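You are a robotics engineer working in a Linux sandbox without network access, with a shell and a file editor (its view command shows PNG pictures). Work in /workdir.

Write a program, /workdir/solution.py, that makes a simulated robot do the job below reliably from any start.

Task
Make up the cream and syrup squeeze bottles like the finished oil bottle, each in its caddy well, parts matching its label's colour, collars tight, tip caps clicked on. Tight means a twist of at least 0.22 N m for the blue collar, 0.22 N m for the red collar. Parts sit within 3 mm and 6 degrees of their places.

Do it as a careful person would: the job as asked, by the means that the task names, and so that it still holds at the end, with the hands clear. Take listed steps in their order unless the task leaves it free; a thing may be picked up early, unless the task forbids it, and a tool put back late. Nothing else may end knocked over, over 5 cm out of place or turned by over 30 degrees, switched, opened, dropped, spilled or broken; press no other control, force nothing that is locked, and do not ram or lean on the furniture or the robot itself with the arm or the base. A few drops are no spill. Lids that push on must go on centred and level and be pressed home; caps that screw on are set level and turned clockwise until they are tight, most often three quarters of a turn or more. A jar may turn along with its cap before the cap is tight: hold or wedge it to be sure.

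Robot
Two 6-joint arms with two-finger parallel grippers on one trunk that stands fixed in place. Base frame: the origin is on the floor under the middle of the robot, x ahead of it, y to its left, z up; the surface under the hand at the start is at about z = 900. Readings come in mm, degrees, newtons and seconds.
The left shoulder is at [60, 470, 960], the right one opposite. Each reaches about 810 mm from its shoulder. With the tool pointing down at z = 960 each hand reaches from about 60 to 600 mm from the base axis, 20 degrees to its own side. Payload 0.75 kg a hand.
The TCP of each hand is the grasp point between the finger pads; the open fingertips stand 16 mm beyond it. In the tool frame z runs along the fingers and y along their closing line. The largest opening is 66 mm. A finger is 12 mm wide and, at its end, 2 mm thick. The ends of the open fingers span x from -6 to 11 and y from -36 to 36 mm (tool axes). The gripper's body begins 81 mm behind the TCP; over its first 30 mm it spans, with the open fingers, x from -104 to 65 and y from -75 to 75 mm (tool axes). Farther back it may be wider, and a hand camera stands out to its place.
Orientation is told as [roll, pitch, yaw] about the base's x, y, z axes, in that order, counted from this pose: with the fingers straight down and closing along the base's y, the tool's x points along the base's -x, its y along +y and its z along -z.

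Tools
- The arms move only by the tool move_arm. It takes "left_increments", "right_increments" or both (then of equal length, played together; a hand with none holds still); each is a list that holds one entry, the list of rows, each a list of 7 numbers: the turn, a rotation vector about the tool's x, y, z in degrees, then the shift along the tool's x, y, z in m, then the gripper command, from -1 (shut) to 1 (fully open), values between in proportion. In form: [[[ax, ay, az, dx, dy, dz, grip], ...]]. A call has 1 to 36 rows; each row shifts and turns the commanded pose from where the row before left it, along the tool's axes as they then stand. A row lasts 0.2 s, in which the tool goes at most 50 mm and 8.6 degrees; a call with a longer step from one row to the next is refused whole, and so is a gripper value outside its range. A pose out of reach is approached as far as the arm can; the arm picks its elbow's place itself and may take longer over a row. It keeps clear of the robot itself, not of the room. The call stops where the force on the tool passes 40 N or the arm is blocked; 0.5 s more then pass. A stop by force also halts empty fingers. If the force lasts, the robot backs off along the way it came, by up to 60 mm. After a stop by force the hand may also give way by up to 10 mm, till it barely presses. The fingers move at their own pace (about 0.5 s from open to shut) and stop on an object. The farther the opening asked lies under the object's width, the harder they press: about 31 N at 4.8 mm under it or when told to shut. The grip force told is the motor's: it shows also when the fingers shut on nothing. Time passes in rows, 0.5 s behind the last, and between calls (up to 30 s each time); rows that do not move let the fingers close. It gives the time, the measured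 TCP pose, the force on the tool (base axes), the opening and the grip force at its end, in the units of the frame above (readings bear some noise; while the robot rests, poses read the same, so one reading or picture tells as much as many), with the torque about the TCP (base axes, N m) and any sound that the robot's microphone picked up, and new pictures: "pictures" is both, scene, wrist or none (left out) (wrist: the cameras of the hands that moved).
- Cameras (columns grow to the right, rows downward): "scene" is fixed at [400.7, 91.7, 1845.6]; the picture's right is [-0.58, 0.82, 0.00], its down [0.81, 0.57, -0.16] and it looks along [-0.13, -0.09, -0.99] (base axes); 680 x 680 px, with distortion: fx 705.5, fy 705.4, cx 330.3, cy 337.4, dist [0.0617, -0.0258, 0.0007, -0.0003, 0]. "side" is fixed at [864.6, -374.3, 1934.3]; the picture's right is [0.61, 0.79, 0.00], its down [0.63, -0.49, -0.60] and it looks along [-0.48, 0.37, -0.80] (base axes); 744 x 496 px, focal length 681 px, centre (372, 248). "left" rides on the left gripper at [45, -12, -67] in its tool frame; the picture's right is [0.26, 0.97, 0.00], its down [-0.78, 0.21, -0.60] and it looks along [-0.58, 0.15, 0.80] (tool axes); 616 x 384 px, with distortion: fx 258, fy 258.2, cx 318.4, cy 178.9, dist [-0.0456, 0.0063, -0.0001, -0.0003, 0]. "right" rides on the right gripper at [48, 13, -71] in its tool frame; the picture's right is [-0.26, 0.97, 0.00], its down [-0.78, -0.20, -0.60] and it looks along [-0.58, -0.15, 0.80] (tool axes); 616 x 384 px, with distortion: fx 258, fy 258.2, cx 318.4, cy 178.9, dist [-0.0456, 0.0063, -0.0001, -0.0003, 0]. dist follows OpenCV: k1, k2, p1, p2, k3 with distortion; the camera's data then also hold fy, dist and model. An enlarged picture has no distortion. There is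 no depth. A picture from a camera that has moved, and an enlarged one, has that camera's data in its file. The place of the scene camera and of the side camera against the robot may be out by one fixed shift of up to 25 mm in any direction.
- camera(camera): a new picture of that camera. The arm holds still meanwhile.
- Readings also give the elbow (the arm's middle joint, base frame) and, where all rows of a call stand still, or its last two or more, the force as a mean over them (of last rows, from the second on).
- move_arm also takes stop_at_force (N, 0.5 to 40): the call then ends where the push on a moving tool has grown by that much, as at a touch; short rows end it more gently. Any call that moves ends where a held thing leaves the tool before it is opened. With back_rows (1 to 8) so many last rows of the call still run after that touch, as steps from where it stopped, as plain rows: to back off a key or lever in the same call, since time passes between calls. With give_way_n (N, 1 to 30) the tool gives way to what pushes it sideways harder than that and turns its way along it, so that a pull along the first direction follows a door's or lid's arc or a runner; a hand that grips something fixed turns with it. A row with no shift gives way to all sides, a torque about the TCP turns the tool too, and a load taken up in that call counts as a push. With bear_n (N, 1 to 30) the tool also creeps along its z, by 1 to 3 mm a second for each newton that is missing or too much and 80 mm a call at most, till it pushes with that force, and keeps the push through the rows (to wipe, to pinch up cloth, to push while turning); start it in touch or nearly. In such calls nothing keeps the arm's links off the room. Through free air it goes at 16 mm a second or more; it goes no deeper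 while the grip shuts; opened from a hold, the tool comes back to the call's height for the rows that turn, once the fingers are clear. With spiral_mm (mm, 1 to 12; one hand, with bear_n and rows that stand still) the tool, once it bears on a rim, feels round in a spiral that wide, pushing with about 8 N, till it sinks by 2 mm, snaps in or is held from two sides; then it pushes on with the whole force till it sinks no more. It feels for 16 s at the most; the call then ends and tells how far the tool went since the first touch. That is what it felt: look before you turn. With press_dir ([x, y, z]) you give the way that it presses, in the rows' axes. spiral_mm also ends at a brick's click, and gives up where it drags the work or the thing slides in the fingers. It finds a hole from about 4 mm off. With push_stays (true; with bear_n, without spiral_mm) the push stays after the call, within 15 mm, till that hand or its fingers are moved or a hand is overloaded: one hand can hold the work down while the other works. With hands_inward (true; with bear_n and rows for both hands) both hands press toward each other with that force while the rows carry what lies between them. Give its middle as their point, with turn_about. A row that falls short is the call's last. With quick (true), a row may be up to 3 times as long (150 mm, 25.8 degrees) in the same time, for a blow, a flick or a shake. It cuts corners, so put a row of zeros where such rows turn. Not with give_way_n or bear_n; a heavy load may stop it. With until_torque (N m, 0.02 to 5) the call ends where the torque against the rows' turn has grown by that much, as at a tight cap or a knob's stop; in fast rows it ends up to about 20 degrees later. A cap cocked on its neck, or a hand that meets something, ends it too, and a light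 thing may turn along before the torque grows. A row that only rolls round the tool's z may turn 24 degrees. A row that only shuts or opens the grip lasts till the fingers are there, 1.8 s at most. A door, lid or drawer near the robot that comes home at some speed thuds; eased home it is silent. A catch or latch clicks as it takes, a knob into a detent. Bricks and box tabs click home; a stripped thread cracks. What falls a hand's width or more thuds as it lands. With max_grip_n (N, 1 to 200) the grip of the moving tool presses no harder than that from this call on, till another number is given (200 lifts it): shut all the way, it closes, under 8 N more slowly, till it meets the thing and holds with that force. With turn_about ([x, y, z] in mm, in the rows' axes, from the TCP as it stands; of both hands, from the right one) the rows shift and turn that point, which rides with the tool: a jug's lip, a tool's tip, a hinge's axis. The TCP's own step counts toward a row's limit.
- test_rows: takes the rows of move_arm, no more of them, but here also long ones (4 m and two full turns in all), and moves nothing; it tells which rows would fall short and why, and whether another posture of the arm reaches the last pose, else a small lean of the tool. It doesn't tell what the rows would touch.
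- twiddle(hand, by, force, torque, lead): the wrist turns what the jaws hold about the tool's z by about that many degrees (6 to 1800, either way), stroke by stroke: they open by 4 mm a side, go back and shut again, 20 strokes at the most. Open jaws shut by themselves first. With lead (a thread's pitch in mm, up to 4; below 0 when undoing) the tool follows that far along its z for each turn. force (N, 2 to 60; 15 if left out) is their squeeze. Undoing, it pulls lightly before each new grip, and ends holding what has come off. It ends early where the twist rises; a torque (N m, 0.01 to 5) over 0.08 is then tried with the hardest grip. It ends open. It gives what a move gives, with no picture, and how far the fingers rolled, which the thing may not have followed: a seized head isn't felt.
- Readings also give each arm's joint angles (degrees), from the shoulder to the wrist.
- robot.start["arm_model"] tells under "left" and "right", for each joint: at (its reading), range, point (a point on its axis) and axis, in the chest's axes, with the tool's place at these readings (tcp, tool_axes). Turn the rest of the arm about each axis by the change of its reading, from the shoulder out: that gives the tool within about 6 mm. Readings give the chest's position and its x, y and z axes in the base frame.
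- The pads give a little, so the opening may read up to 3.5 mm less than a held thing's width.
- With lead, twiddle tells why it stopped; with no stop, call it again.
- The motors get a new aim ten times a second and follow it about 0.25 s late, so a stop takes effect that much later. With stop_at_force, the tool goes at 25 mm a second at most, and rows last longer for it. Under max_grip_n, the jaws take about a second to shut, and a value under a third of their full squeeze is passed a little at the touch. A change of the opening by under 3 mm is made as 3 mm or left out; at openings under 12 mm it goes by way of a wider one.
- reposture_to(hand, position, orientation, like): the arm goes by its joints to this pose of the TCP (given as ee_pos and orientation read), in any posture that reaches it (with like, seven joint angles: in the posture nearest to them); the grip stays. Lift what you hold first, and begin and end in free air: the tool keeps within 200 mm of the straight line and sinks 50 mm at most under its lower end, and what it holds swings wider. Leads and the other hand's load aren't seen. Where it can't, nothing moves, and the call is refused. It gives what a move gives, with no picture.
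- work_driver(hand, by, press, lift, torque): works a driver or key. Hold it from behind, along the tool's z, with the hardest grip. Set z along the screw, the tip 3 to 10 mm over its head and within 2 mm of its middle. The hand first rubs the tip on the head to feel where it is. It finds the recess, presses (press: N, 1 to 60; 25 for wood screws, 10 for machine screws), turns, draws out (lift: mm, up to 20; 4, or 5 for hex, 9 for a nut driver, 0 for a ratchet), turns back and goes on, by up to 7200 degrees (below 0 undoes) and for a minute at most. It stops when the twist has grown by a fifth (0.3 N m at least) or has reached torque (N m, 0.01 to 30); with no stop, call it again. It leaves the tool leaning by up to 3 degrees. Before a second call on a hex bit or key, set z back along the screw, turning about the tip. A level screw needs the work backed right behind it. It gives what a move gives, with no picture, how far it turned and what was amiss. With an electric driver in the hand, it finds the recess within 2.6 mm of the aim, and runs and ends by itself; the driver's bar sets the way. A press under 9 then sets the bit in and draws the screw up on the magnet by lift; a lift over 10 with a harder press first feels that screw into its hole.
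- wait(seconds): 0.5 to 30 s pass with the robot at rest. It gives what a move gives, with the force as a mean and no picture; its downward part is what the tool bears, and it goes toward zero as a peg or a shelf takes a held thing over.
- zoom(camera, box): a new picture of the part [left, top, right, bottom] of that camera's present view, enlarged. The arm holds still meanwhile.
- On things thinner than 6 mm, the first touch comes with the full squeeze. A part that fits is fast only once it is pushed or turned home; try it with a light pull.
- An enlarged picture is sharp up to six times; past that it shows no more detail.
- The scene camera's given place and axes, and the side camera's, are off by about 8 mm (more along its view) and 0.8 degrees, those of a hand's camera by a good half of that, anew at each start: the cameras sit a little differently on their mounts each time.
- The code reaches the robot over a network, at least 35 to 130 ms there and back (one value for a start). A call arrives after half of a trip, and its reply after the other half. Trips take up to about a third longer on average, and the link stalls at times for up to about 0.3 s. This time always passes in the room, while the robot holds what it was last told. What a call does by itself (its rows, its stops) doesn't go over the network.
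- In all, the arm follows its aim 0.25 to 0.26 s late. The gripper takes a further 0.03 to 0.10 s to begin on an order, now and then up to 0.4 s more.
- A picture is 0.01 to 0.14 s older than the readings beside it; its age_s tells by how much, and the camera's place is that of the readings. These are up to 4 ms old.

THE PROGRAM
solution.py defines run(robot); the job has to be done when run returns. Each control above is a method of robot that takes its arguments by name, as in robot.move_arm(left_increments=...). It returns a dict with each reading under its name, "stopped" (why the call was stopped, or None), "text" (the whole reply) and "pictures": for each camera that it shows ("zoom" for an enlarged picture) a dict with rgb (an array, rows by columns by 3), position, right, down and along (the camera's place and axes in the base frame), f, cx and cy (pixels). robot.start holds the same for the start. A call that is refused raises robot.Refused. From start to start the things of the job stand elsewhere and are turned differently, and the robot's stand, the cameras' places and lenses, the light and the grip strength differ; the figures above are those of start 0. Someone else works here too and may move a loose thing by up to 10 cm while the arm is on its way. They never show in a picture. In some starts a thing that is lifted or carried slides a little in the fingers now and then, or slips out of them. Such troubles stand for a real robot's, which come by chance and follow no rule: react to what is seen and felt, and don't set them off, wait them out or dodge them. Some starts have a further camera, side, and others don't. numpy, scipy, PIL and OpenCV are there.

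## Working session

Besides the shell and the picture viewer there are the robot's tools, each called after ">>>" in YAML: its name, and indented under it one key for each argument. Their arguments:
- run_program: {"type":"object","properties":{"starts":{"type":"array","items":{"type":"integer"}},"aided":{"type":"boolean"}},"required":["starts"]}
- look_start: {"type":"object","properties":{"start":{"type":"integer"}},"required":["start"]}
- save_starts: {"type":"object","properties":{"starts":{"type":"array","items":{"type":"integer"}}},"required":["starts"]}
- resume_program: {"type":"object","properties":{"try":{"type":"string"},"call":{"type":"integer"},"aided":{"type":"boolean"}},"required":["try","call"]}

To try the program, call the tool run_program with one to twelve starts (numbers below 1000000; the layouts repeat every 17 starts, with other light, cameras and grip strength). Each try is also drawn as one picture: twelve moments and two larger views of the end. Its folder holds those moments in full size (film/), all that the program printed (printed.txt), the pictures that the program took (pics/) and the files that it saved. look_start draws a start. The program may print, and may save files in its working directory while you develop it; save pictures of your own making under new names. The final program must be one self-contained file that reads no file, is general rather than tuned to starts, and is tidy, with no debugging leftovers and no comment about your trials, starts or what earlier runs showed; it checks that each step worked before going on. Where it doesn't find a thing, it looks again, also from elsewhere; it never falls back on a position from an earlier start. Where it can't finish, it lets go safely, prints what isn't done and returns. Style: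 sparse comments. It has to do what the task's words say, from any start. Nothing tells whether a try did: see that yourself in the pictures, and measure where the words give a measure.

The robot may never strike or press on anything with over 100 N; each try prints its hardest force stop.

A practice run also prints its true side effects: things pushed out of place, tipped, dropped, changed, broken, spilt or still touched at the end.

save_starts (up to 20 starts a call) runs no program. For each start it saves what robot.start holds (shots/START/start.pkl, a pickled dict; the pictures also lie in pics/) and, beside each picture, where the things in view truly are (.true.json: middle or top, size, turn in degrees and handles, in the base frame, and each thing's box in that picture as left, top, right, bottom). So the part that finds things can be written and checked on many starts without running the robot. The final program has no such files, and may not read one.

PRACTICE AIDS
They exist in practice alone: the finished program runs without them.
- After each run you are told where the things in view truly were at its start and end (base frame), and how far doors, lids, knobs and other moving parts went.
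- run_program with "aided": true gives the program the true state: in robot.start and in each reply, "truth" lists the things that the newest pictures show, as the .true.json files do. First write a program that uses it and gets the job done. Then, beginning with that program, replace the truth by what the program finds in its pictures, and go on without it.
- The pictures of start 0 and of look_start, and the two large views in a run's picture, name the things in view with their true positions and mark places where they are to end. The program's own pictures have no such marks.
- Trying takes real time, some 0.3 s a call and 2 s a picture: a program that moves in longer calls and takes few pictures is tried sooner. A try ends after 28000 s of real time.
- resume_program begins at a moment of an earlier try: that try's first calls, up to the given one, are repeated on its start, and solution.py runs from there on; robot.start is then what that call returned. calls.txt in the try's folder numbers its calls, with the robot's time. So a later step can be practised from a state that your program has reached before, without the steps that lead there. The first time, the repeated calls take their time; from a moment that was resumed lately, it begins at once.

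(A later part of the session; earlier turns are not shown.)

```bash
cd /workdir; ls; ls parts dev tools; wc -l parts/*; cat build.sh; cat parts/a_geometry.py parts/b_model.py
```

```text
build.sh
dev
parts
pics
runs
shots
solution.py
start0
tools
view
dev:
G.json
G0.json
__pycache__
arm.pkl
base.py
cal0.pkl
cal1.pkl
cal10.pkl
cal11.pkl
cal12.pkl
cal13.pkl
cal14.pkl
cal15.pkl
cal16.pkl
cal2.pkl
cal3.pkl
cal4.pkl
cal5.pkl
cal6.pkl
cal7.pkl
cal8.pkl
cal9.pkl
coll.py
data.py
dbg.py
fake.py
g1.py
g2.py
g3.py
g4.py
g5.py
g6.py
g7.py
g8.py
geo.py
lab.py
lag.npy
log12.pkl
res.pkl
sol.py
st.pkl
st0.pkl
stair.pkl
t1.py
t10.py
t11.py
t12.py
t13.py
t14.py
t15.py
t2.py
t3.py
t4.py
t5.py
t6.py
t7.py
t8.py
t9.py

parts:
a_geometry.py
b_model.py
c_vision.py
d_eyes.py
e_motion.py
f_plan.py

tools:
__pycache__
boxpnp.py
lay.py
mont.py
plot.py
  154 parts/a_geometry.py
  137 parts/b_model.py
  343 parts/c_vision.py
  118 parts/d_eyes.py
  231 parts/e_motion.py
  113 parts/f_plan.py
 1096 total
#!/bin/sh
cd /workdir && cat parts/[a-z]_*.py > dev/sol.py
"""Makes up the cream and syrup squeeze bottles in their caddy wells.

Units are mm, degrees and newtons; poses are 4 x 4 matrices. One Kalman filter holds the errors of
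the arms and cameras and the places of the things, and is corrected by their outlines in pictures.
"""
import itertools
from types import SimpleNamespace

import cv2
import numpy as np
from scipy.signal import fftconvolve
from scipy.spatial.transform import Rotation

inv, norm = np.linalg.inv, np.linalg.norm
RANDOM = np.random.default_rng(0)

TABLE = 900.0
SIGN = {'left': -1, 'right': 1}
PLAIN, RED, BLUE, GREEN, DARK = range(5)


def kind_of(name):
    return name.split()[-1]


def colour_of(name):
    return {'red': RED, 'blue': BLUE, 'green': GREEN}.get(name.split()[0], PLAIN)


# ---------------------------------------------------------------- geometry

def shift(x=0.0, y=0.0, z=0.0):
    pose = np.eye(4)
    pose[:3, 3] = x, y, z
    return pose


def turn(axis, angle):
    i, j = {'x': (1, 2), 'y': (2, 0), 'z': (0, 1)}[axis]
    pose = np.eye(4)
    pose[i, i] = pose[j, j] = np.cos(np.radians(angle))
    pose[j, i] = np.sin(np.radians(angle))
    pose[i, j] = -pose[j, i]
    return pose


def carry(pose, points):
    return points @ pose[:3, :3].T + pose[:3, 3]


def wrap(angle, period=360.0):
    return (angle + period / 2) % period - period / 2


def bearing(vector):
    return np.degrees(np.arctan2(vector[1], vector[0]))


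def lean(pose):
    return np.degrees(np.arccos(np.clip(pose[2, 2], -1, 1)))


def turn_between(a, b):
    return Rotation.from_matrix(a[:3, :3].T @ b[:3, :3]).as_rotvec(degrees=True)


def on_table(x, y, yaw=0.0):
    return shift(x, y, TABLE) @ turn('z', yaw)


def ring(z, half_x, half_y=None, corner=None, x=0.0, y=0.0):
    """A rounded rectangle at height z; a circle if only half_x is given."""
    half_y, corner = half_y or half_x, corner or half_x
    angles = np.radians(np.add.outer(np.arange(4) * 90, np.linspace(0, 90, 11)).ravel())
    quadrants = np.repeat([[1, 1], [-1, 1], [-1, -1], [1, -1]], 11, axis=0)
    flat = quadrants * [half_x - corner, half_y - corner] + corner * np.c_[np.cos(angles), np.sin(angles)]
    return np.c_[flat + [x, y], np.full(len(flat), z)]


class Shape:
    """A stack of rings. Painted sections bear the thing's colour; marks are rims of holes in its top."""

    def __init__(self, levels, painted=None, creases=(), marks=()):
        self.rings = np.array([ring(*level) for level in levels])
        self.marks = [ring(*mark) for mark in marks]
        self.creases = list(creases)
        low, high = self.rings[:-1], self.rings[1:]
        normals = np.cross(np.roll(high, -1, 1) - low, high - np.roll(low, -1, 1))
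        for j in range(1, normals.shape[1] + 1):
            j %= normals.shape[1]
            flat = norm(normals[:, j], axis=1) < 1e-6
            normals[flat, j] = normals[flat, j - 1]
        self.normals = normals / norm(normals, axis=2, keepdims=True)
        self.offsets = (self.normals * low).sum(2)
        self.solid = solid = np.flatnonzero(high[:, 0, 2] > low[:, 0, 2])
        ends = np.tile([[0, 0, -1.0], [0, 0, 1.0]], (len(solid), 1, 1))
        self.planes = np.concatenate([self.normals[solid], ends], axis=1)
        self.limits = np.c_[self.offsets[solid], -low[solid, 0, 2], high[solid, 0, 2]]
        self.painted = np.array([painted is None or k in painted for k in solid])
        points = self.rings.reshape(-1, 3)
        self.middle = (points.min(0) + points.max(0)) / 2
        self.radius = norm(points - self.middle, axis=1).max()
        self.height = points[:, 2].max()

    def edges(self, eye):
        """End points of the silhouette, crease and mark segments as seen from eye."""
        count = self.rings.shape[1]
        faces = np.vstack([np.full(count, eye[2] < self.rings[0, 0, 2]), self.normals @ eye > self.offsets,
                           np.full(count, eye[2] > self.height)])
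        level = faces[1:] != faces[:-1]
        for k in self.creases:
            level[k] |= faces[k] | faces[k + 1]
        upright = faces[1:-1] != np.roll(faces[1:-1], 1, 1)
        marks = self.marks if eye[2] > self.height else []
        starts = [self.rings[level], self.rings[:-1][upright]] + marks
        ends = [np.roll(self.rings, -1, 1)[level], self.rings[1:][upright]] + [np.roll(m, -1, 0) for m in marks]
        return np.concatenate(starts), np.concatenate(ends)

    def cast(self, eye, rays, grow):
        """Distance along each unit ray to the shape (inf for a miss), and whether paint is hit."""
        depth, paint = np.full(len(rays), np.inf), np.zeros(len(rays), bool)
        near = norm(np.cross(self.middle - eye, rays), axis=1) < self.radius + grow
        if near.any():
            slope = np.einsum('nj,kfj->nkf', rays[near], self.planes, optimize=True) + 1e-12
            reach = (self.limits + grow - self.planes @ eye) / slope
            enter = np.where(slope < 0, reach, -np.inf).max(2)
            leave = np.where(slope > 0, reach, np.inf).min(2)
            hits = np.where((enter < leave) & (leave > 0), enter, np.inf)
            depth[near], paint[near] = hits.min(1), self.painted[hits.argmin(1)]
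        return depth, paint


def finger_shape(side, levels):
    return Shape([(z, (x1 - x0) / 2, (y1 - y0) / 2, 0.05, (x0 + x1) / 2, side * (y0 + y1) / 2)
                  for z, x0, x1, y0, y1 in levels])


WELL_X, CADDY_TOP = 48.0, 35.5
BODY = [(0, 20.9, 20.9, 8.0), (2.9, 23.57, 23.57, 9.5), (51.6, 23.57, 23.57, 9.5), (87.4, 23.57, 23.57, 9.5),
        (97.3, 23.3, 23.3, 9.5), (101.9, 21.8, 21.8, 12.9), (108.8, 15.2), (108.8, 14.3)]
SHAPES = {
    'caddy': Shape([(1.8, 91.9, 41.9, 6), (CADDY_TOP, 91.9, 41.9, 6)], painted=(), creases=[1],
                   marks=[(CADDY_TOP, 24.37, 24.37, 0.3, x) for x in (-WELL_X, WELL_X)]),
    'bottle': Shape(BODY + [(123.9, 14.3)], painted=[2], creases=[2, 3], marks=[(123.9, 12.0)]),
    'nozzle': Shape([(0, 9.9), (8.6, 9.9), (8.6, 14.08), (10.8, 14.08), (10.8, 8), (25.1, 8), (36.7, 3.34),
                     (46.4, 3.33), (49.7, 2.2)]),
    'collar': Shape([(0, 19.24), (15, 19.24), (15.8, 17.8)], marks=[(15.8, 9.08)]),
    'cap': Shape([(0, 7.4), (15.5, 7.4), (17.8, 6)]),
    'oil': Shape(BODY + [(113.2, 14.3), (113.2, 19.24), (128.2, 19.24), (129, 17.8), (129, 8), (140, 8),
                         (151.8, 3.4), (151.8, 7.4), (167.3, 7.4), (169.6, 6)],
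                 painted=[2, *range(8, 17)], creases=[2, 3]),
}
FINGER_TIP = [(-20, -14.48, 15.52, 3.49, 17.83), (16.1, -1.64, 8.22, -0.09, 1.99)]
FINGER_ROOT = [(-81, -30, 28, 0, 38), (-50, -28, 28, 1, 37), (-19, -15, 17, 2.5, 19.5)]


# ---------------------------------------------------------------- kinematics and state estimate

UPPER_ARM, ELBOW_OFFSET, FOREARM, HAND = 300.0, 59.55, 300.0, 200.0


def shoulder(side):
    return np.array([60.0, -470.0 * SIGN[side], 960.0])


def links(side, q):
    s = SIGN[side]
    return [turn('z', s * q[0]), turn('y', q[1]), shift(ELBOW_OFFSET, 0, UPPER_ARM) @ turn('y', q[2]),
            shift(z=FOREARM) @ turn('z', s * q[3]), turn('y', q[4]), turn('z', s * q[5])]


def forward(side, q):
    return np.linalg.multi_dot([shift(*shoulder(side)), *links(side, q), shift(z=HAND)])


def inverse(side, poses):
    """Joint angles for one pose or an array of them, with the arm stretched toward those out of reach."""
    wrist = poses[..., :3, 3] - HAND * poses[..., :3, 2] - shoulder(side)
    span, upper = norm(wrist, axis=-1), np.hypot(UPPER_ARM, ELBOW_OFFSET)
    swing = np.arctan2(wrist[..., 1], wrist[..., 0])
    slope = np.arccos(wrist[..., 2] / span)
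    a = np.arccos(np.clip((upper ** 2 + span ** 2 - FOREARM ** 2) / (2 * upper * span), -1, 1))
    b = np.arccos(np.clip((FOREARM ** 2 + span ** 2 - upper ** 2) / (2 * FOREARM * span), -1, 1))
    bend, s = np.arctan2(ELBOW_OFFSET, UPPER_ARM), SIGN[side]
    rest = Rotation.from_euler('ZY', np.stack([swing, slope + b], -1)).inv().as_matrix() @ poses[..., :3, :3]
    return np.degrees(np.stack([
        s * swing, slope - a - bend, a + b + bend, s * np.arctan2(rest[..., 1, 2], rest[..., 0, 2]),
        np.arccos(np.clip(rest[..., 2, 2], -1, 1)), s * np.arctan2(rest[..., 2, 1], -rest[..., 2, 0])], -1))


def variance(spread):
    return np.diag(np.r_[np.radians(spread[:3]), spread[3:]] ** 2)


class Model:
    """A tree of frames, each with a nominal pose in its parent and a small estimated error."""

    WOBBLE = (0.12, 0.12, 0.12, 0.4, 0.4, 0.4)

    def __init__(self):
        self.parent, self.nominal, self.slot, self.things, self.joints = {}, {}, {}, {}, {}
        self.x, self.P = np.zeros(0), np.zeros((0, 0))

    def put(self, name, parent, nominal, spread):
        """Places a frame anew; spread is the standard error of its three turns and three shifts."""
        if name not in self.slot:
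            self.slot[name] = slice(len(self.x), len(self.x) + 6)
            self.x, self.P = np.pad(self.x, (0, 6)), np.pad(self.P, (0, 6))
        i = self.slot[name]
        self.parent[name], self.nominal[name] = parent, nominal
        self.x[i] = self.P[i] = self.P[:, i] = 0
        self.loosen(name, spread)

    def loosen(self, name, spread):
        i = self.slot[name]
        self.P[i, i] += variance(spread)

    def snapshot(self):
        return {key: value.copy() for key, value in vars(self).items()}

    def restore(self, snapshot):
        vars(self).update({key: value.copy() for key, value in snapshot.items()})

    def add_thing(self, name, parent, nominal, spread):
        self.things[name] = SHAPES[kind_of(name)], colour_of(name)
        self.put(name, parent, nominal, spread)

    def add_arm(self, side, mount):
        self.put(side + ' base', None, shift(*shoulder(side)), (0.5, 0.5, 0.1, 7, 4, 3))
        parent = side + ' base'
        for k, (axis, error) in enumerate(zip((2, 1, 1, 2, 1, 2), (0.7, 0.6, 0.6, 3.2, 2.5, 2.8))):
            spread = np.array([0.05, 0.05, 0.05, 0.5, 0.5, 0.5])
            spread[axis] = error
            self.put(f'{side} {k}', parent, np.eye(4), spread)
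            parent = f'{side} {k}'
        self.put(side + ' tool', parent, shift(z=HAND), self.WOBBLE)
        self.put(side, side + ' tool', mount, (0.5, 0.5, 0.5, 3.5, 3.5, 9))
        for sign in (-1, 1):
            for part, levels in (('finger', FINGER_TIP), ('knuckle', FINGER_ROOT)):
                name = f'{side} {part} {sign}'
                self.put(name, side + ' tool', np.eye(4), (0, 0, 0, 0.05, 0.15, 0.05))
                self.things[name] = finger_shape(sign, levels), DARK

    def set_arm(self, side, q, opening):
        """Poses an arm as read. What the joint errors leave unexplained fades as the arm moves on."""
        keep = np.exp(-norm(q - self.joints.get(side, q)) / 40)
        i = self.slot[side + ' tool']
        self.x[i] *= keep
        self.P[i] *= keep
        self.P[:, i] *= keep
        self.P[i, i] += (1 - keep ** 2) * variance(self.WOBBLE)
        self.joints[side] = q
        for k, link in enumerate(links(side, q)):
            self.nominal[f'{side} {k}'] = link
        for sign, part in itertools.product((-1, 1), ('finger', 'knuckle')):
            self.nominal[f'{side} {part} {sign}'] = shift(y=sign * opening / 2)

    def error(self, name):
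        x = self.x[self.slot[name]]
        pose = shift(*x[3:])
        pose[:3, :3] = cv2.Rodrigues(x[:3])[0]
        return pose

    def local(self, name):
        return self.nominal[name] @ self.error(name)

    def pose(self, name):
        return np.eye(4) if name is None else self.pose(self.parent[name]) @ self.local(name)

    def jacobian(self, name):
        """How the frame's twist about the origin depends on the state."""
        jacobian, pose = np.zeros((6, len(self.x))), self.pose(name)
        while name is not None:
            axes, before = pose[:3, :3], pose @ inv(self.error(name))
            jacobian[:, self.slot[name]] = np.block(
                [[axes, np.zeros((3, 3))], [np.cross(pose[:3, 3], axes.T).T, before[:3, :3]]])
            pose, name = before @ inv(self.nominal[name]), self.parent[name]
        return jacobian

    def tool_at(self, side, q):
        pose = self.pose(side + ' base')
        for k, link in enumerate(links(side, q)):
            pose = pose @ link @ self.error(f'{side} {k}')
        return pose @ self.local(side + ' tool')

    def joints_for(self, side, pose):
        """The joint readings at which the tool truly has this pose."""
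        q = ideal = inverse(side, pose)
        for _ in range(4):
            q = q + ideal - inverse(side, self.tool_at(side, q))
        return q
```

```bash
cd /workdir; cat parts/c_vision.py
```

```text
# ---------------------------------------------------------------- vision

GRID_STEP = 3.0
GRID = np.stack(np.meshgrid(np.arange(200, 700, GRID_STEP), np.arange(-630, 630, GRID_STEP)), -1)


def ramp(value, low, high):
    return np.clip((value - low) / (high - low), 0, 1)


def picture_pose(picture):
    pose = shift(*picture['position'])
    pose[:3, :3] = Rotation.from_matrix(np.c_[picture['right'], picture['down'], picture['along']]).as_matrix()
    return pose


class View:
    """An undistorted picture with its colour maps, balanced on the counter (white), which fills a wide view.

    For a hand camera, arm holds the joint angles and the opening.
    """

    def __init__(self, camera, picture, arm=None, white=None):
        self.camera, self.arm, self.f = camera, arm, picture['f']
        self.centre = np.array([picture['cx'], picture['cy']]) - 0.5
        self.image = picture['rgb'].astype(np.float32)
        self.size = np.array(self.image.shape[1::-1])
        if 'dist' in picture:
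            ideal = np.array([[self.f, 0, self.centre[0]], [0, self.f, self.centre[1]], [0, 0, 1]])
            real = ideal.copy()
            real[1, 1] = picture.get('fy', self.f)
            grid = cv2.initUndistortRectifyMap(real, np.array(picture['dist'], float), None, ideal,
                                               tuple(map(int, self.size)), cv2.CV_32FC1)
            self.image = cv2.remap(self.image, *grid, cv2.INTER_LINEAR, borderMode=cv2.BORDER_REPLICATE)
        log = np.log(cv2.GaussianBlur(self.image, (0, 0), 0.6) + 12)
        grey, bright, hue = log.mean(2), log.max(2), log[..., ::2] - log[..., 1:2]
        usable = bright < max(np.log(257), np.percentile(bright, 20))
        self.white = np.median(hue[usable & (grey >= np.median(grey[usable]))], 0) if white is None else white
        warm, cold = np.moveaxis(hue - self.white, 2, 0)
        self.maps = np.stack([
            grey,
            ramp(warm, 0.2, 0.45) * ramp(cold / np.maximum(warm, 0.1), -0.55, -0.3),
            ramp(cold - warm, 0.22, 0.55) * ramp(cold, 0.1, 0.25),
            ramp(-warm, 0.1, 0.27) * ramp(-cold, 0.03, 0.25),
            ramp(np.percentile(bright, 85) - bright, 0.3, 1.0)]).astype(np.float32)

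    def project(self, points):
        return points[..., :2] / points[..., 2:] * self.f + self.centre

    def rays(self, pixels):
        rays = np.c_[(pixels - self.centre) / self.f, np.ones(len(pixels))]
        return rays / norm(rays, axis=1, keepdims=True)

    def shows(self, pixels, margin=5):
        return ((pixels > margin) & (pixels < self.size - 1 - margin)).all(-1)

    def blurred(self, sigma):
        return np.stack([cv2.GaussianBlur(layer, (0, 0), sigma) for layer in self.maps])

    def contrast(self, maps, pixels, across, channel):
        """How well edges show at pixels: their colour on the inner side only, or any step for plain ones."""
        def value(where):
            u, v = np.moveaxis(np.clip(np.rint(where), 0, self.size - 1).astype(int), -1, 0)
            return maps[channel, v, u]
        step = value(pixels - across) - value(pixels + across)
        return np.where(channel == PLAIN, np.minimum(abs(step) * 2, 0.5), step) * self.shows(pixels, 0)


def trace(bodies, rays, grow=0.0):
    """Depth and colour of the first body on each ray; bodies are (shape, colour, camera pose in the shape)."""
    depth, colours = np.full(len(rays), np.inf), np.zeros(len(rays), int)
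    for shape, colour, camera in bodies:
        hit, paint = shape.cast(camera[:3, 3], rays @ camera[:3, :3].T, grow)
        nearer = hit < depth
        depth[nearer], colours[nearer] = hit[nearer], colour * paint[nearer]
    return depth, colours


def outline(view, body, others, count=110):
    """Points along a body's visible edges, with normals that point away from its colour."""
    shape, colour, camera = body
    starts, ends = (carry(inv(camera), points) for points in shape.edges(camera[:3, 3]))
    ahead = np.minimum(starts[:, 2], ends[:, 2]) > 15
    starts, ends = starts[ahead], ends[ahead]
    steps = view.project(ends) - view.project(starts)
    lengths = np.r_[0, np.cumsum(np.minimum(norm(steps, axis=1), 600))]
    gap = np.clip(lengths[-1] / count, 2, 14)
    marks = np.arange(gap / 2, lengths[-1], gap)
    k = np.searchsorted(lengths, marks) - 1
    points = starts[k] + (ends - starts)[k] * ((marks - lengths[k]) / np.diff(lengths)[k])[:, None]
    pixels, normals = view.project(points), steps[k] @ [[0, 1], [-1, 0]] / norm(steps[k], axis=1, keepdims=True)
    rays, distance = view.rays(pixels), norm(points, axis=1)
    seen = view.shows(pixels)
    if seen.any():
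        seen[seen] = trace([body], rays[seen], -0.15)[0] > distance[seen] - 0.3
        seen[seen] = trace(others, rays[seen], 0.25)[0] > distance[seen] - 1.5
    if seen.sum() < 6:
        return None
    points, pixels, normals = points[seen], pixels[seen], normals[seen]
    offset = normals * np.maximum(0.6, 0.4 * view.f / points[:, 2:])
    inner, outer = trace([body] + others, view.rays(np.r_[pixels - offset, pixels + offset]))[1].reshape(2, -1)
    normals[(outer == colour) & (inner != colour)] *= -1
    channel = np.where((inner == colour) != (outer == colour), colour, PLAIN)
    return SimpleNamespace(points=points, pixels=pixels, normals=normals, channel=channel,
                           share=seen.mean(), scale=view.f / points[:, 2].mean())


def pixel_motion(view, camera, points):
    """How the pixels of points (camera frame) move with a twist of their body about the base's origin."""
    by_point = view.f / points[:, 2, None, None] * np.concatenate(
        [np.tile(np.eye(2), (len(points), 1, 1)), -points[:, :2, None] / points[:, 2, None, None]], axis=2)
    by_shift = by_point @ camera[:3, :3].T
    return np.concatenate([np.cross(carry(camera, points)[:, None], by_shift), by_shift], axis=2)


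def pin(model, view, name, spread):
    """Ties a thing, to within spread, to the place in the view where the model now has it."""
    camera = model.pose(view.camera)
    point = carry(inv(camera) @ model.pose(name), model.things[name][0].middle)
    rows = pixel_motion(view, camera, point[None])[0] @ (model.jacobian(name) - model.jacobian(view.camera))
    cross = model.P @ rows.T
    model.P = model.P - cross @ inv(rows @ cross + np.eye(2) * (spread * view.f / point[2]) ** 2) @ cross.T


def find_edges(view, line, window):
    """Offset along each normal to the likeliest edge within the window, and whether there is one."""
    steps = np.arange(-window - 1.5, window + 1.51, 0.5)
    grid = line.pixels[:, None] + line.normals[:, None] * steps[:, None]
    along = line.normals @ [[0, 1], [-1, 0]]
    profile = sum(cv2.remap(view.image, (grid + k * along[:, None]).astype(np.float32), None, cv2.INTER_LINEAR,
                            borderMode=cv2.BORDER_REPLICATE) for k in (-1.2, 0, 1.2)) / 3
    slope = norm(profile[:, 4:] - profile[:, :-4], axis=2)
    before, here, after, steps = slope[:, :-2], slope[:, 1:-1], slope[:, 2:], steps[3:-3]
    match = view.contrast(view.maps, grid[:, 3:-3], 2.5 * line.normals[:, None], line.channel[:, None])
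    weight = np.where(line.channel[:, None] == PLAIN, (abs(steps) <= 4) * np.exp(-(steps / min(window, 4)) ** 2),
                      (0.2 + np.maximum(match, 0)) * np.exp(-(steps / window) ** 2))
    score = ((here >= after) & (here > before)) * np.minimum(here, 70) * weight
    best = np.arange(len(score)), score.argmax(1)
    bend = np.minimum((before - 2 * here + after)[best], -1e-6)
    return steps[best[1]] + np.clip(0.25 * (before - after)[best] / bend, -0.5, 0.5), score[best] > 6


class Fit:
    """Fits the outlines of some things to one view, from coarse to fine, and corrects the model by them."""

    def __init__(self, model, view, names):
        self.model, self.view, self.names = model, view, list(names)
        if view.arm:
            model.set_arm(view.camera, *view.arm)
        self.prior, self.covariance, self.lines = model.x.copy(), model.P, {}

    def draw(self):
        model, view = self.model, self.view
        camera, motion = model.pose(view.camera), model.jacobian(view.camera)
        bodies = visible_bodies(model, view)
        self.lines = {}
        for name in self.names:
            line = name in bodies and outline(view, bodies[name], [b for n, b in bodies.items() if n != name])
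            if line:
                line.motion = pixel_motion(view, camera, line.points) @ (model.jacobian(name) - motion)
                self.lines[name] = line
        return bool(self.lines)

    def stacked(self, field):
        return np.concatenate([getattr(line, field) for line in self.lines.values()])

    def solve(self, offsets, weights, tolerance):
        """One robust Gauss-Newton step that moves the outline points by offsets along their normals."""
        model = self.model
        rows = np.einsum('ni,nij->nj', self.stacked('normals'), self.stacked('motion'))
        wanted = offsets + rows @ (model.x - self.prior)
        misses = offsets
        for _ in range(4):
            weighted = rows.T * (weights / (1 + (misses / tolerance) ** 2) ** 2)
            self.covariance = np.linalg.solve(np.eye(len(model.x)) + model.P @ (weighted @ rows), model.P)
            change = self.covariance @ (weighted @ wanted)
            misses = wanted - rows @ change
        model.x, self.surprise = self.prior + change, change @ weighted @ misses

    def modes(self):
        """The chief ways in which the outlines may be displaced, one standard error each, and how far they are."""
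        motion = self.stacked('motion').reshape(-1, len(self.prior))
        values, vectors = np.linalg.eigh(self.model.P)
        errors = np.sqrt(np.maximum(values, 1e-12))
        left, sizes, right = np.linalg.svd(motion @ vectors * errors, full_matrices=False)
        return (left * sizes)[:, :7].T.reshape(7, -1, 2), right[:7] @ ((self.model.x - self.prior) @ vectors / errors)

    def search(self, limit):
        """Random search for the displacement under which the outlines show best; gives the range searched."""
        modes, gone = self.modes()
        sizes = np.sqrt((modes ** 2).sum(2).mean(1)) + 1e-9
        limit = min(limit, sizes[0])
        if limit < 1.2:
            return limit
        widths = np.minimum(limit / sizes, 1)
        pick = RANDOM.permutation(modes.shape[1])[:220]
        pixels, normals, channel = (self.stacked(field)[pick] for field in ('pixels', 'normals', 'channel'))
        mean, covariance = np.zeros(len(modes)), 1.5 * np.diag(widths ** 2)
        for count, fineness in ((1500, 3), (400, 4), (400, 6), (400, 8)):
            blur = np.clip(norm(widths * sizes) / fineness, 0.8, 12)
            tries = RANDOM.multivariate_normal(mean, covariance, count)
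            moved = pixels + np.tensordot(tries, modes[:, pick], 1)
            score = self.view.contrast(self.view.blurred(blur), moved, (0.7 + blur) * normals, channel).mean(1)
            best = tries[np.argsort(0.003 * ((gone + tries) ** 2).sum(1) - score)[:20]]
            mean, covariance = best.mean(0), 1.3 * np.cov(best.T) + 0.003 * np.diag(widths ** 2)
        offsets = (np.tensordot(best[:5].mean(0), modes, 1) * self.stacked('normals')).sum(1)
        self.solve(offsets, np.full(len(offsets), 100 / len(offsets) / blur ** 2), np.inf)
        return limit

    def refine(self, window):
        offsets, weights = [], []
        for line in self.lines.values():
            offset, found = find_edges(self.view, line, window)
            close = found & (abs(offset) < max(0.9, 0.35 * line.scale))
            tinted = line.channel != PLAIN
            tint = self.view.contrast(self.view.maps, line.pixels, np.clip(line.scale, 1.5, 4) * line.normals,
                                      line.channel)
            line.parts = (close[tinted].mean() if tinted.any() else 0, close[~tinted].mean() if (~tinted).any() else 0, np.median(tint[tinted]) if tinted.any() else 0, (tint > 0.3)[tinted].mean() if tinted.any() else 0, tinted.mean())
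            line.quality = (close.sum() + 2 * (close & (tint > 0.3))[tinted].sum()) / (len(close) + 2 * tinted.sum())
            offsets.append(offset)
            weights.append(found * min(1, 25 / len(found)) / (0.35 ** 2 + (0.1 * line.scale) ** 2))
        self.solve(np.concatenate(offsets), np.concatenate(weights), max(1.0, window / 2))

    def run(self):
        """Returns, for each thing in view, the share of its outline that was found."""
        limit, windows = np.inf, [4, 2.5, 2]
        while limit > 3 and self.draw():
            limit = self.search(limit) / 3
            windows = [9, 6, 4, 4, 2.5, 2] if limit > 1.5 else windows
        for window in windows:
            if self.draw():
                self.refine(window)
        return {name: line.quality - max(self.surprise - 22, 0) / 35 for name, line in self.lines.items()}

    def accept(self):
        self.model.P = (self.covariance + self.covariance.T) / 2

    def reject(self):
        self.model.x = self.prior


def visible_bodies(model, view):
    camera, bodies = model.pose(view.camera), {}
    for name, (shape, colour) in model.things.items():
        if colour != DARK or name.startswith(view.camera):
            pose = inv(model.pose(name)) @ camera
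            middle = carry(inv(pose), shape.middle)
            if (abs(middle[:2]) < (middle[2] + 2 * shape.radius) * (abs(view.centre - view.size / 2) + view.size / 2)
                    / view.f + shape.radius).all():
                bodies[name] = shape, colour, pose
    return bodies


def coloured_silhouette(shape, corners, eye, size):
    """Draws a shape from its rings' pixels: 1 where it is coloured, 2 where a bottle's filling may be."""
    mask = np.zeros(size[::-1], np.uint8)
    first = shape.painted.argmax()
    for k in np.argsort(-norm(shape.rings[shape.solid].mean(1) - eye, axis=1)):
        hull = cv2.convexHull(np.rint(16 * corners[shape.solid[k]:shape.solid[k] + 2]).astype(np.int32).reshape(-1, 2))
        cv2.fillConvexPoly(mask, hull, 2 if k < first else int(shape.painted[k]), shift=4)
    return mask


def match_silhouette(view, layer, camera, shape, pose):
    """Slides a thing's silhouette over the colour map near this pose; gives the best score and pose."""
    points = carry(inv(camera) @ pose, shape.rings)
    if points[..., 2].min() < 15:
        return 0, pose
    pixels = view.project(points)
    low, span = pixels.min((0, 1)), np.ptp(pixels, axis=(0, 1))
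    zoom, rim, reach = 40 / span.max(), 4, 16
    size = np.ceil(span * zoom).astype(int) + 2 * rim + 1
    mask = coloured_silhouette(shape, (pixels - low) * zoom + rim, carry(inv(pose), camera[:3, 3]), size)
    inside = mask == 1
    around = (cv2.dilate(np.uint8(inside), np.ones((2 * rim + 1,) * 2)) > 0) & (mask == 0)
    if inside.sum() < 30:
        return 0, pose
    window = cv2.warpAffine(layer, np.c_[zoom * np.eye(2), rim + reach - zoom * low], tuple(size + 2 * reach))
    scores = cv2.matchTemplate(window, np.float32(inside / inside.sum() - around / around.sum()), cv2.TM_CCORR)
    _, score, _, corner = cv2.minMaxLoc(scores)
    middle = carry(pose, shape.middle)
    pixel = view.project(carry(inv(camera), middle)) + (np.array(corner) - reach) / zoom
    ray = camera[:3, :3] @ view.rays(pixel[None])[0]
    return score, shift(*camera[:3, 3] + ray * (middle[2] - camera[2, 3]) / min(ray[2], -0.05) - middle) @ pose


def unexplained(model, view, colour, ignored=()):
    """The map of a colour, without the places where known things show."""
    free = np.ones(view.size[::-1], np.uint8)
    for name, (shape, _, camera) in visible_bodies(model, view).items():
        if name not in ignored:
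            points = carry(inv(camera), shape.rings)
            points[..., 2] = np.maximum(points[..., 2], 5)
            pixels = np.rint(view.project(points)).astype(np.int32)
            for k in shape.solid:
                cv2.fillConvexPoly(free, cv2.convexHull(pixels[k:k + 2].reshape(-1, 2)), 0)
    return view.maps[colour] * cv2.erode(free, np.ones((3, 3)))


def from_above(view, layer, camera, height):
    """A map redrawn on GRID at a height over the counter."""
    points = carry(inv(camera), np.dstack([GRID, np.full(GRID.shape[:2], TABLE + height)]))
    points[..., 2] = np.maximum(points[..., 2], 1)
    return cv2.remap(layer, view.project(points).astype(np.float32), None, cv2.INTER_LINEAR)


def peaks(response, least, count):
    tops = np.argwhere((response == cv2.dilate(response, np.ones((7, 7)))) & (response > least))
    return [tuple(top) for top in tops[np.argsort(-response[tuple(tops.T)])[:count]]]


def part_candidates(view, layer, camera, shape, rests):
    """Scores and poses of a coloured thing on the counter, best first; rests are the ways it may lie."""
    plan = from_above(view, layer, camera, carry(rests[0], shape.middle)[2])
    sigma = shape.rings[..., 1].max() / 4
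    found = []
    for top in peaks(cv2.GaussianBlur(plan, (0, 0), sigma) - 0.8 * cv2.GaussianBlur(plan, (0, 0), 2 * sigma), 0.06, 10):
        tries = [on_table(*GRID[top] - carry(rest, shape.middle)[:2]) @ rest for rest in rests]
        _, pose = max((match_silhouette(view, layer, camera, shape, pose) for pose in tries), key=lambda m: m[0])
        score, pose = match_silhouette(view, layer, camera, shape, pose)
        if score > 0.5 and all(norm(pose[:3, 3] - other[:3, 3]) > 8 for _, other in found):
            found.append((score, pose))
    return sorted(found, key=lambda m: -m[0])


def caddy_candidates(view, camera):
    """Scores and poses at which the picture's edges run along the rims of the caddy's top."""
    plan = from_above(view, cv2.GaussianBlur(view.maps[PLAIN], (0, 0), 0.8), camera, CADDY_TOP)
    slope = cv2.Sobel(plan, -1, 1, 0) + 1j * cv2.Sobel(plan, -1, 0, 1)
    field = slope ** 2 / (abs(slope) ** 2 + 0.15)
    rims = np.array([SHAPES['caddy'].rings[-1], *SHAPES['caddy'].marks]) @ [1, 1j, 0]
    sides = (np.roll(rims, -1, 1) - rims).ravel()
    points = rims.ravel() + np.linspace(0, 1, 100)[:, None] * sides
    weights = np.conj(1j * sides) ** 2 / np.maximum(abs(sides), 1e-6) / abs(sides).sum() / len(points)
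    yaws, scores = np.arange(0, 180, 4), []
    for spin in np.exp(1j * np.radians(yaws)):
        cells, kernel = np.rint(points * spin / GRID_STEP) + 35 + 35j, np.zeros((71, 71), complex)
        np.add.at(kernel, (cells.imag.astype(int), cells.real.astype(int)), weights / spin ** 2)
        scores.append(fftconvolve(field, kernel, 'same').real)
    best = np.max(scores, 0)
    return [(best[top], on_table(*GRID[top], yaws[np.argmax(scores, 0)[top]])) for top in peaks(best, 0.2, 3)]
```

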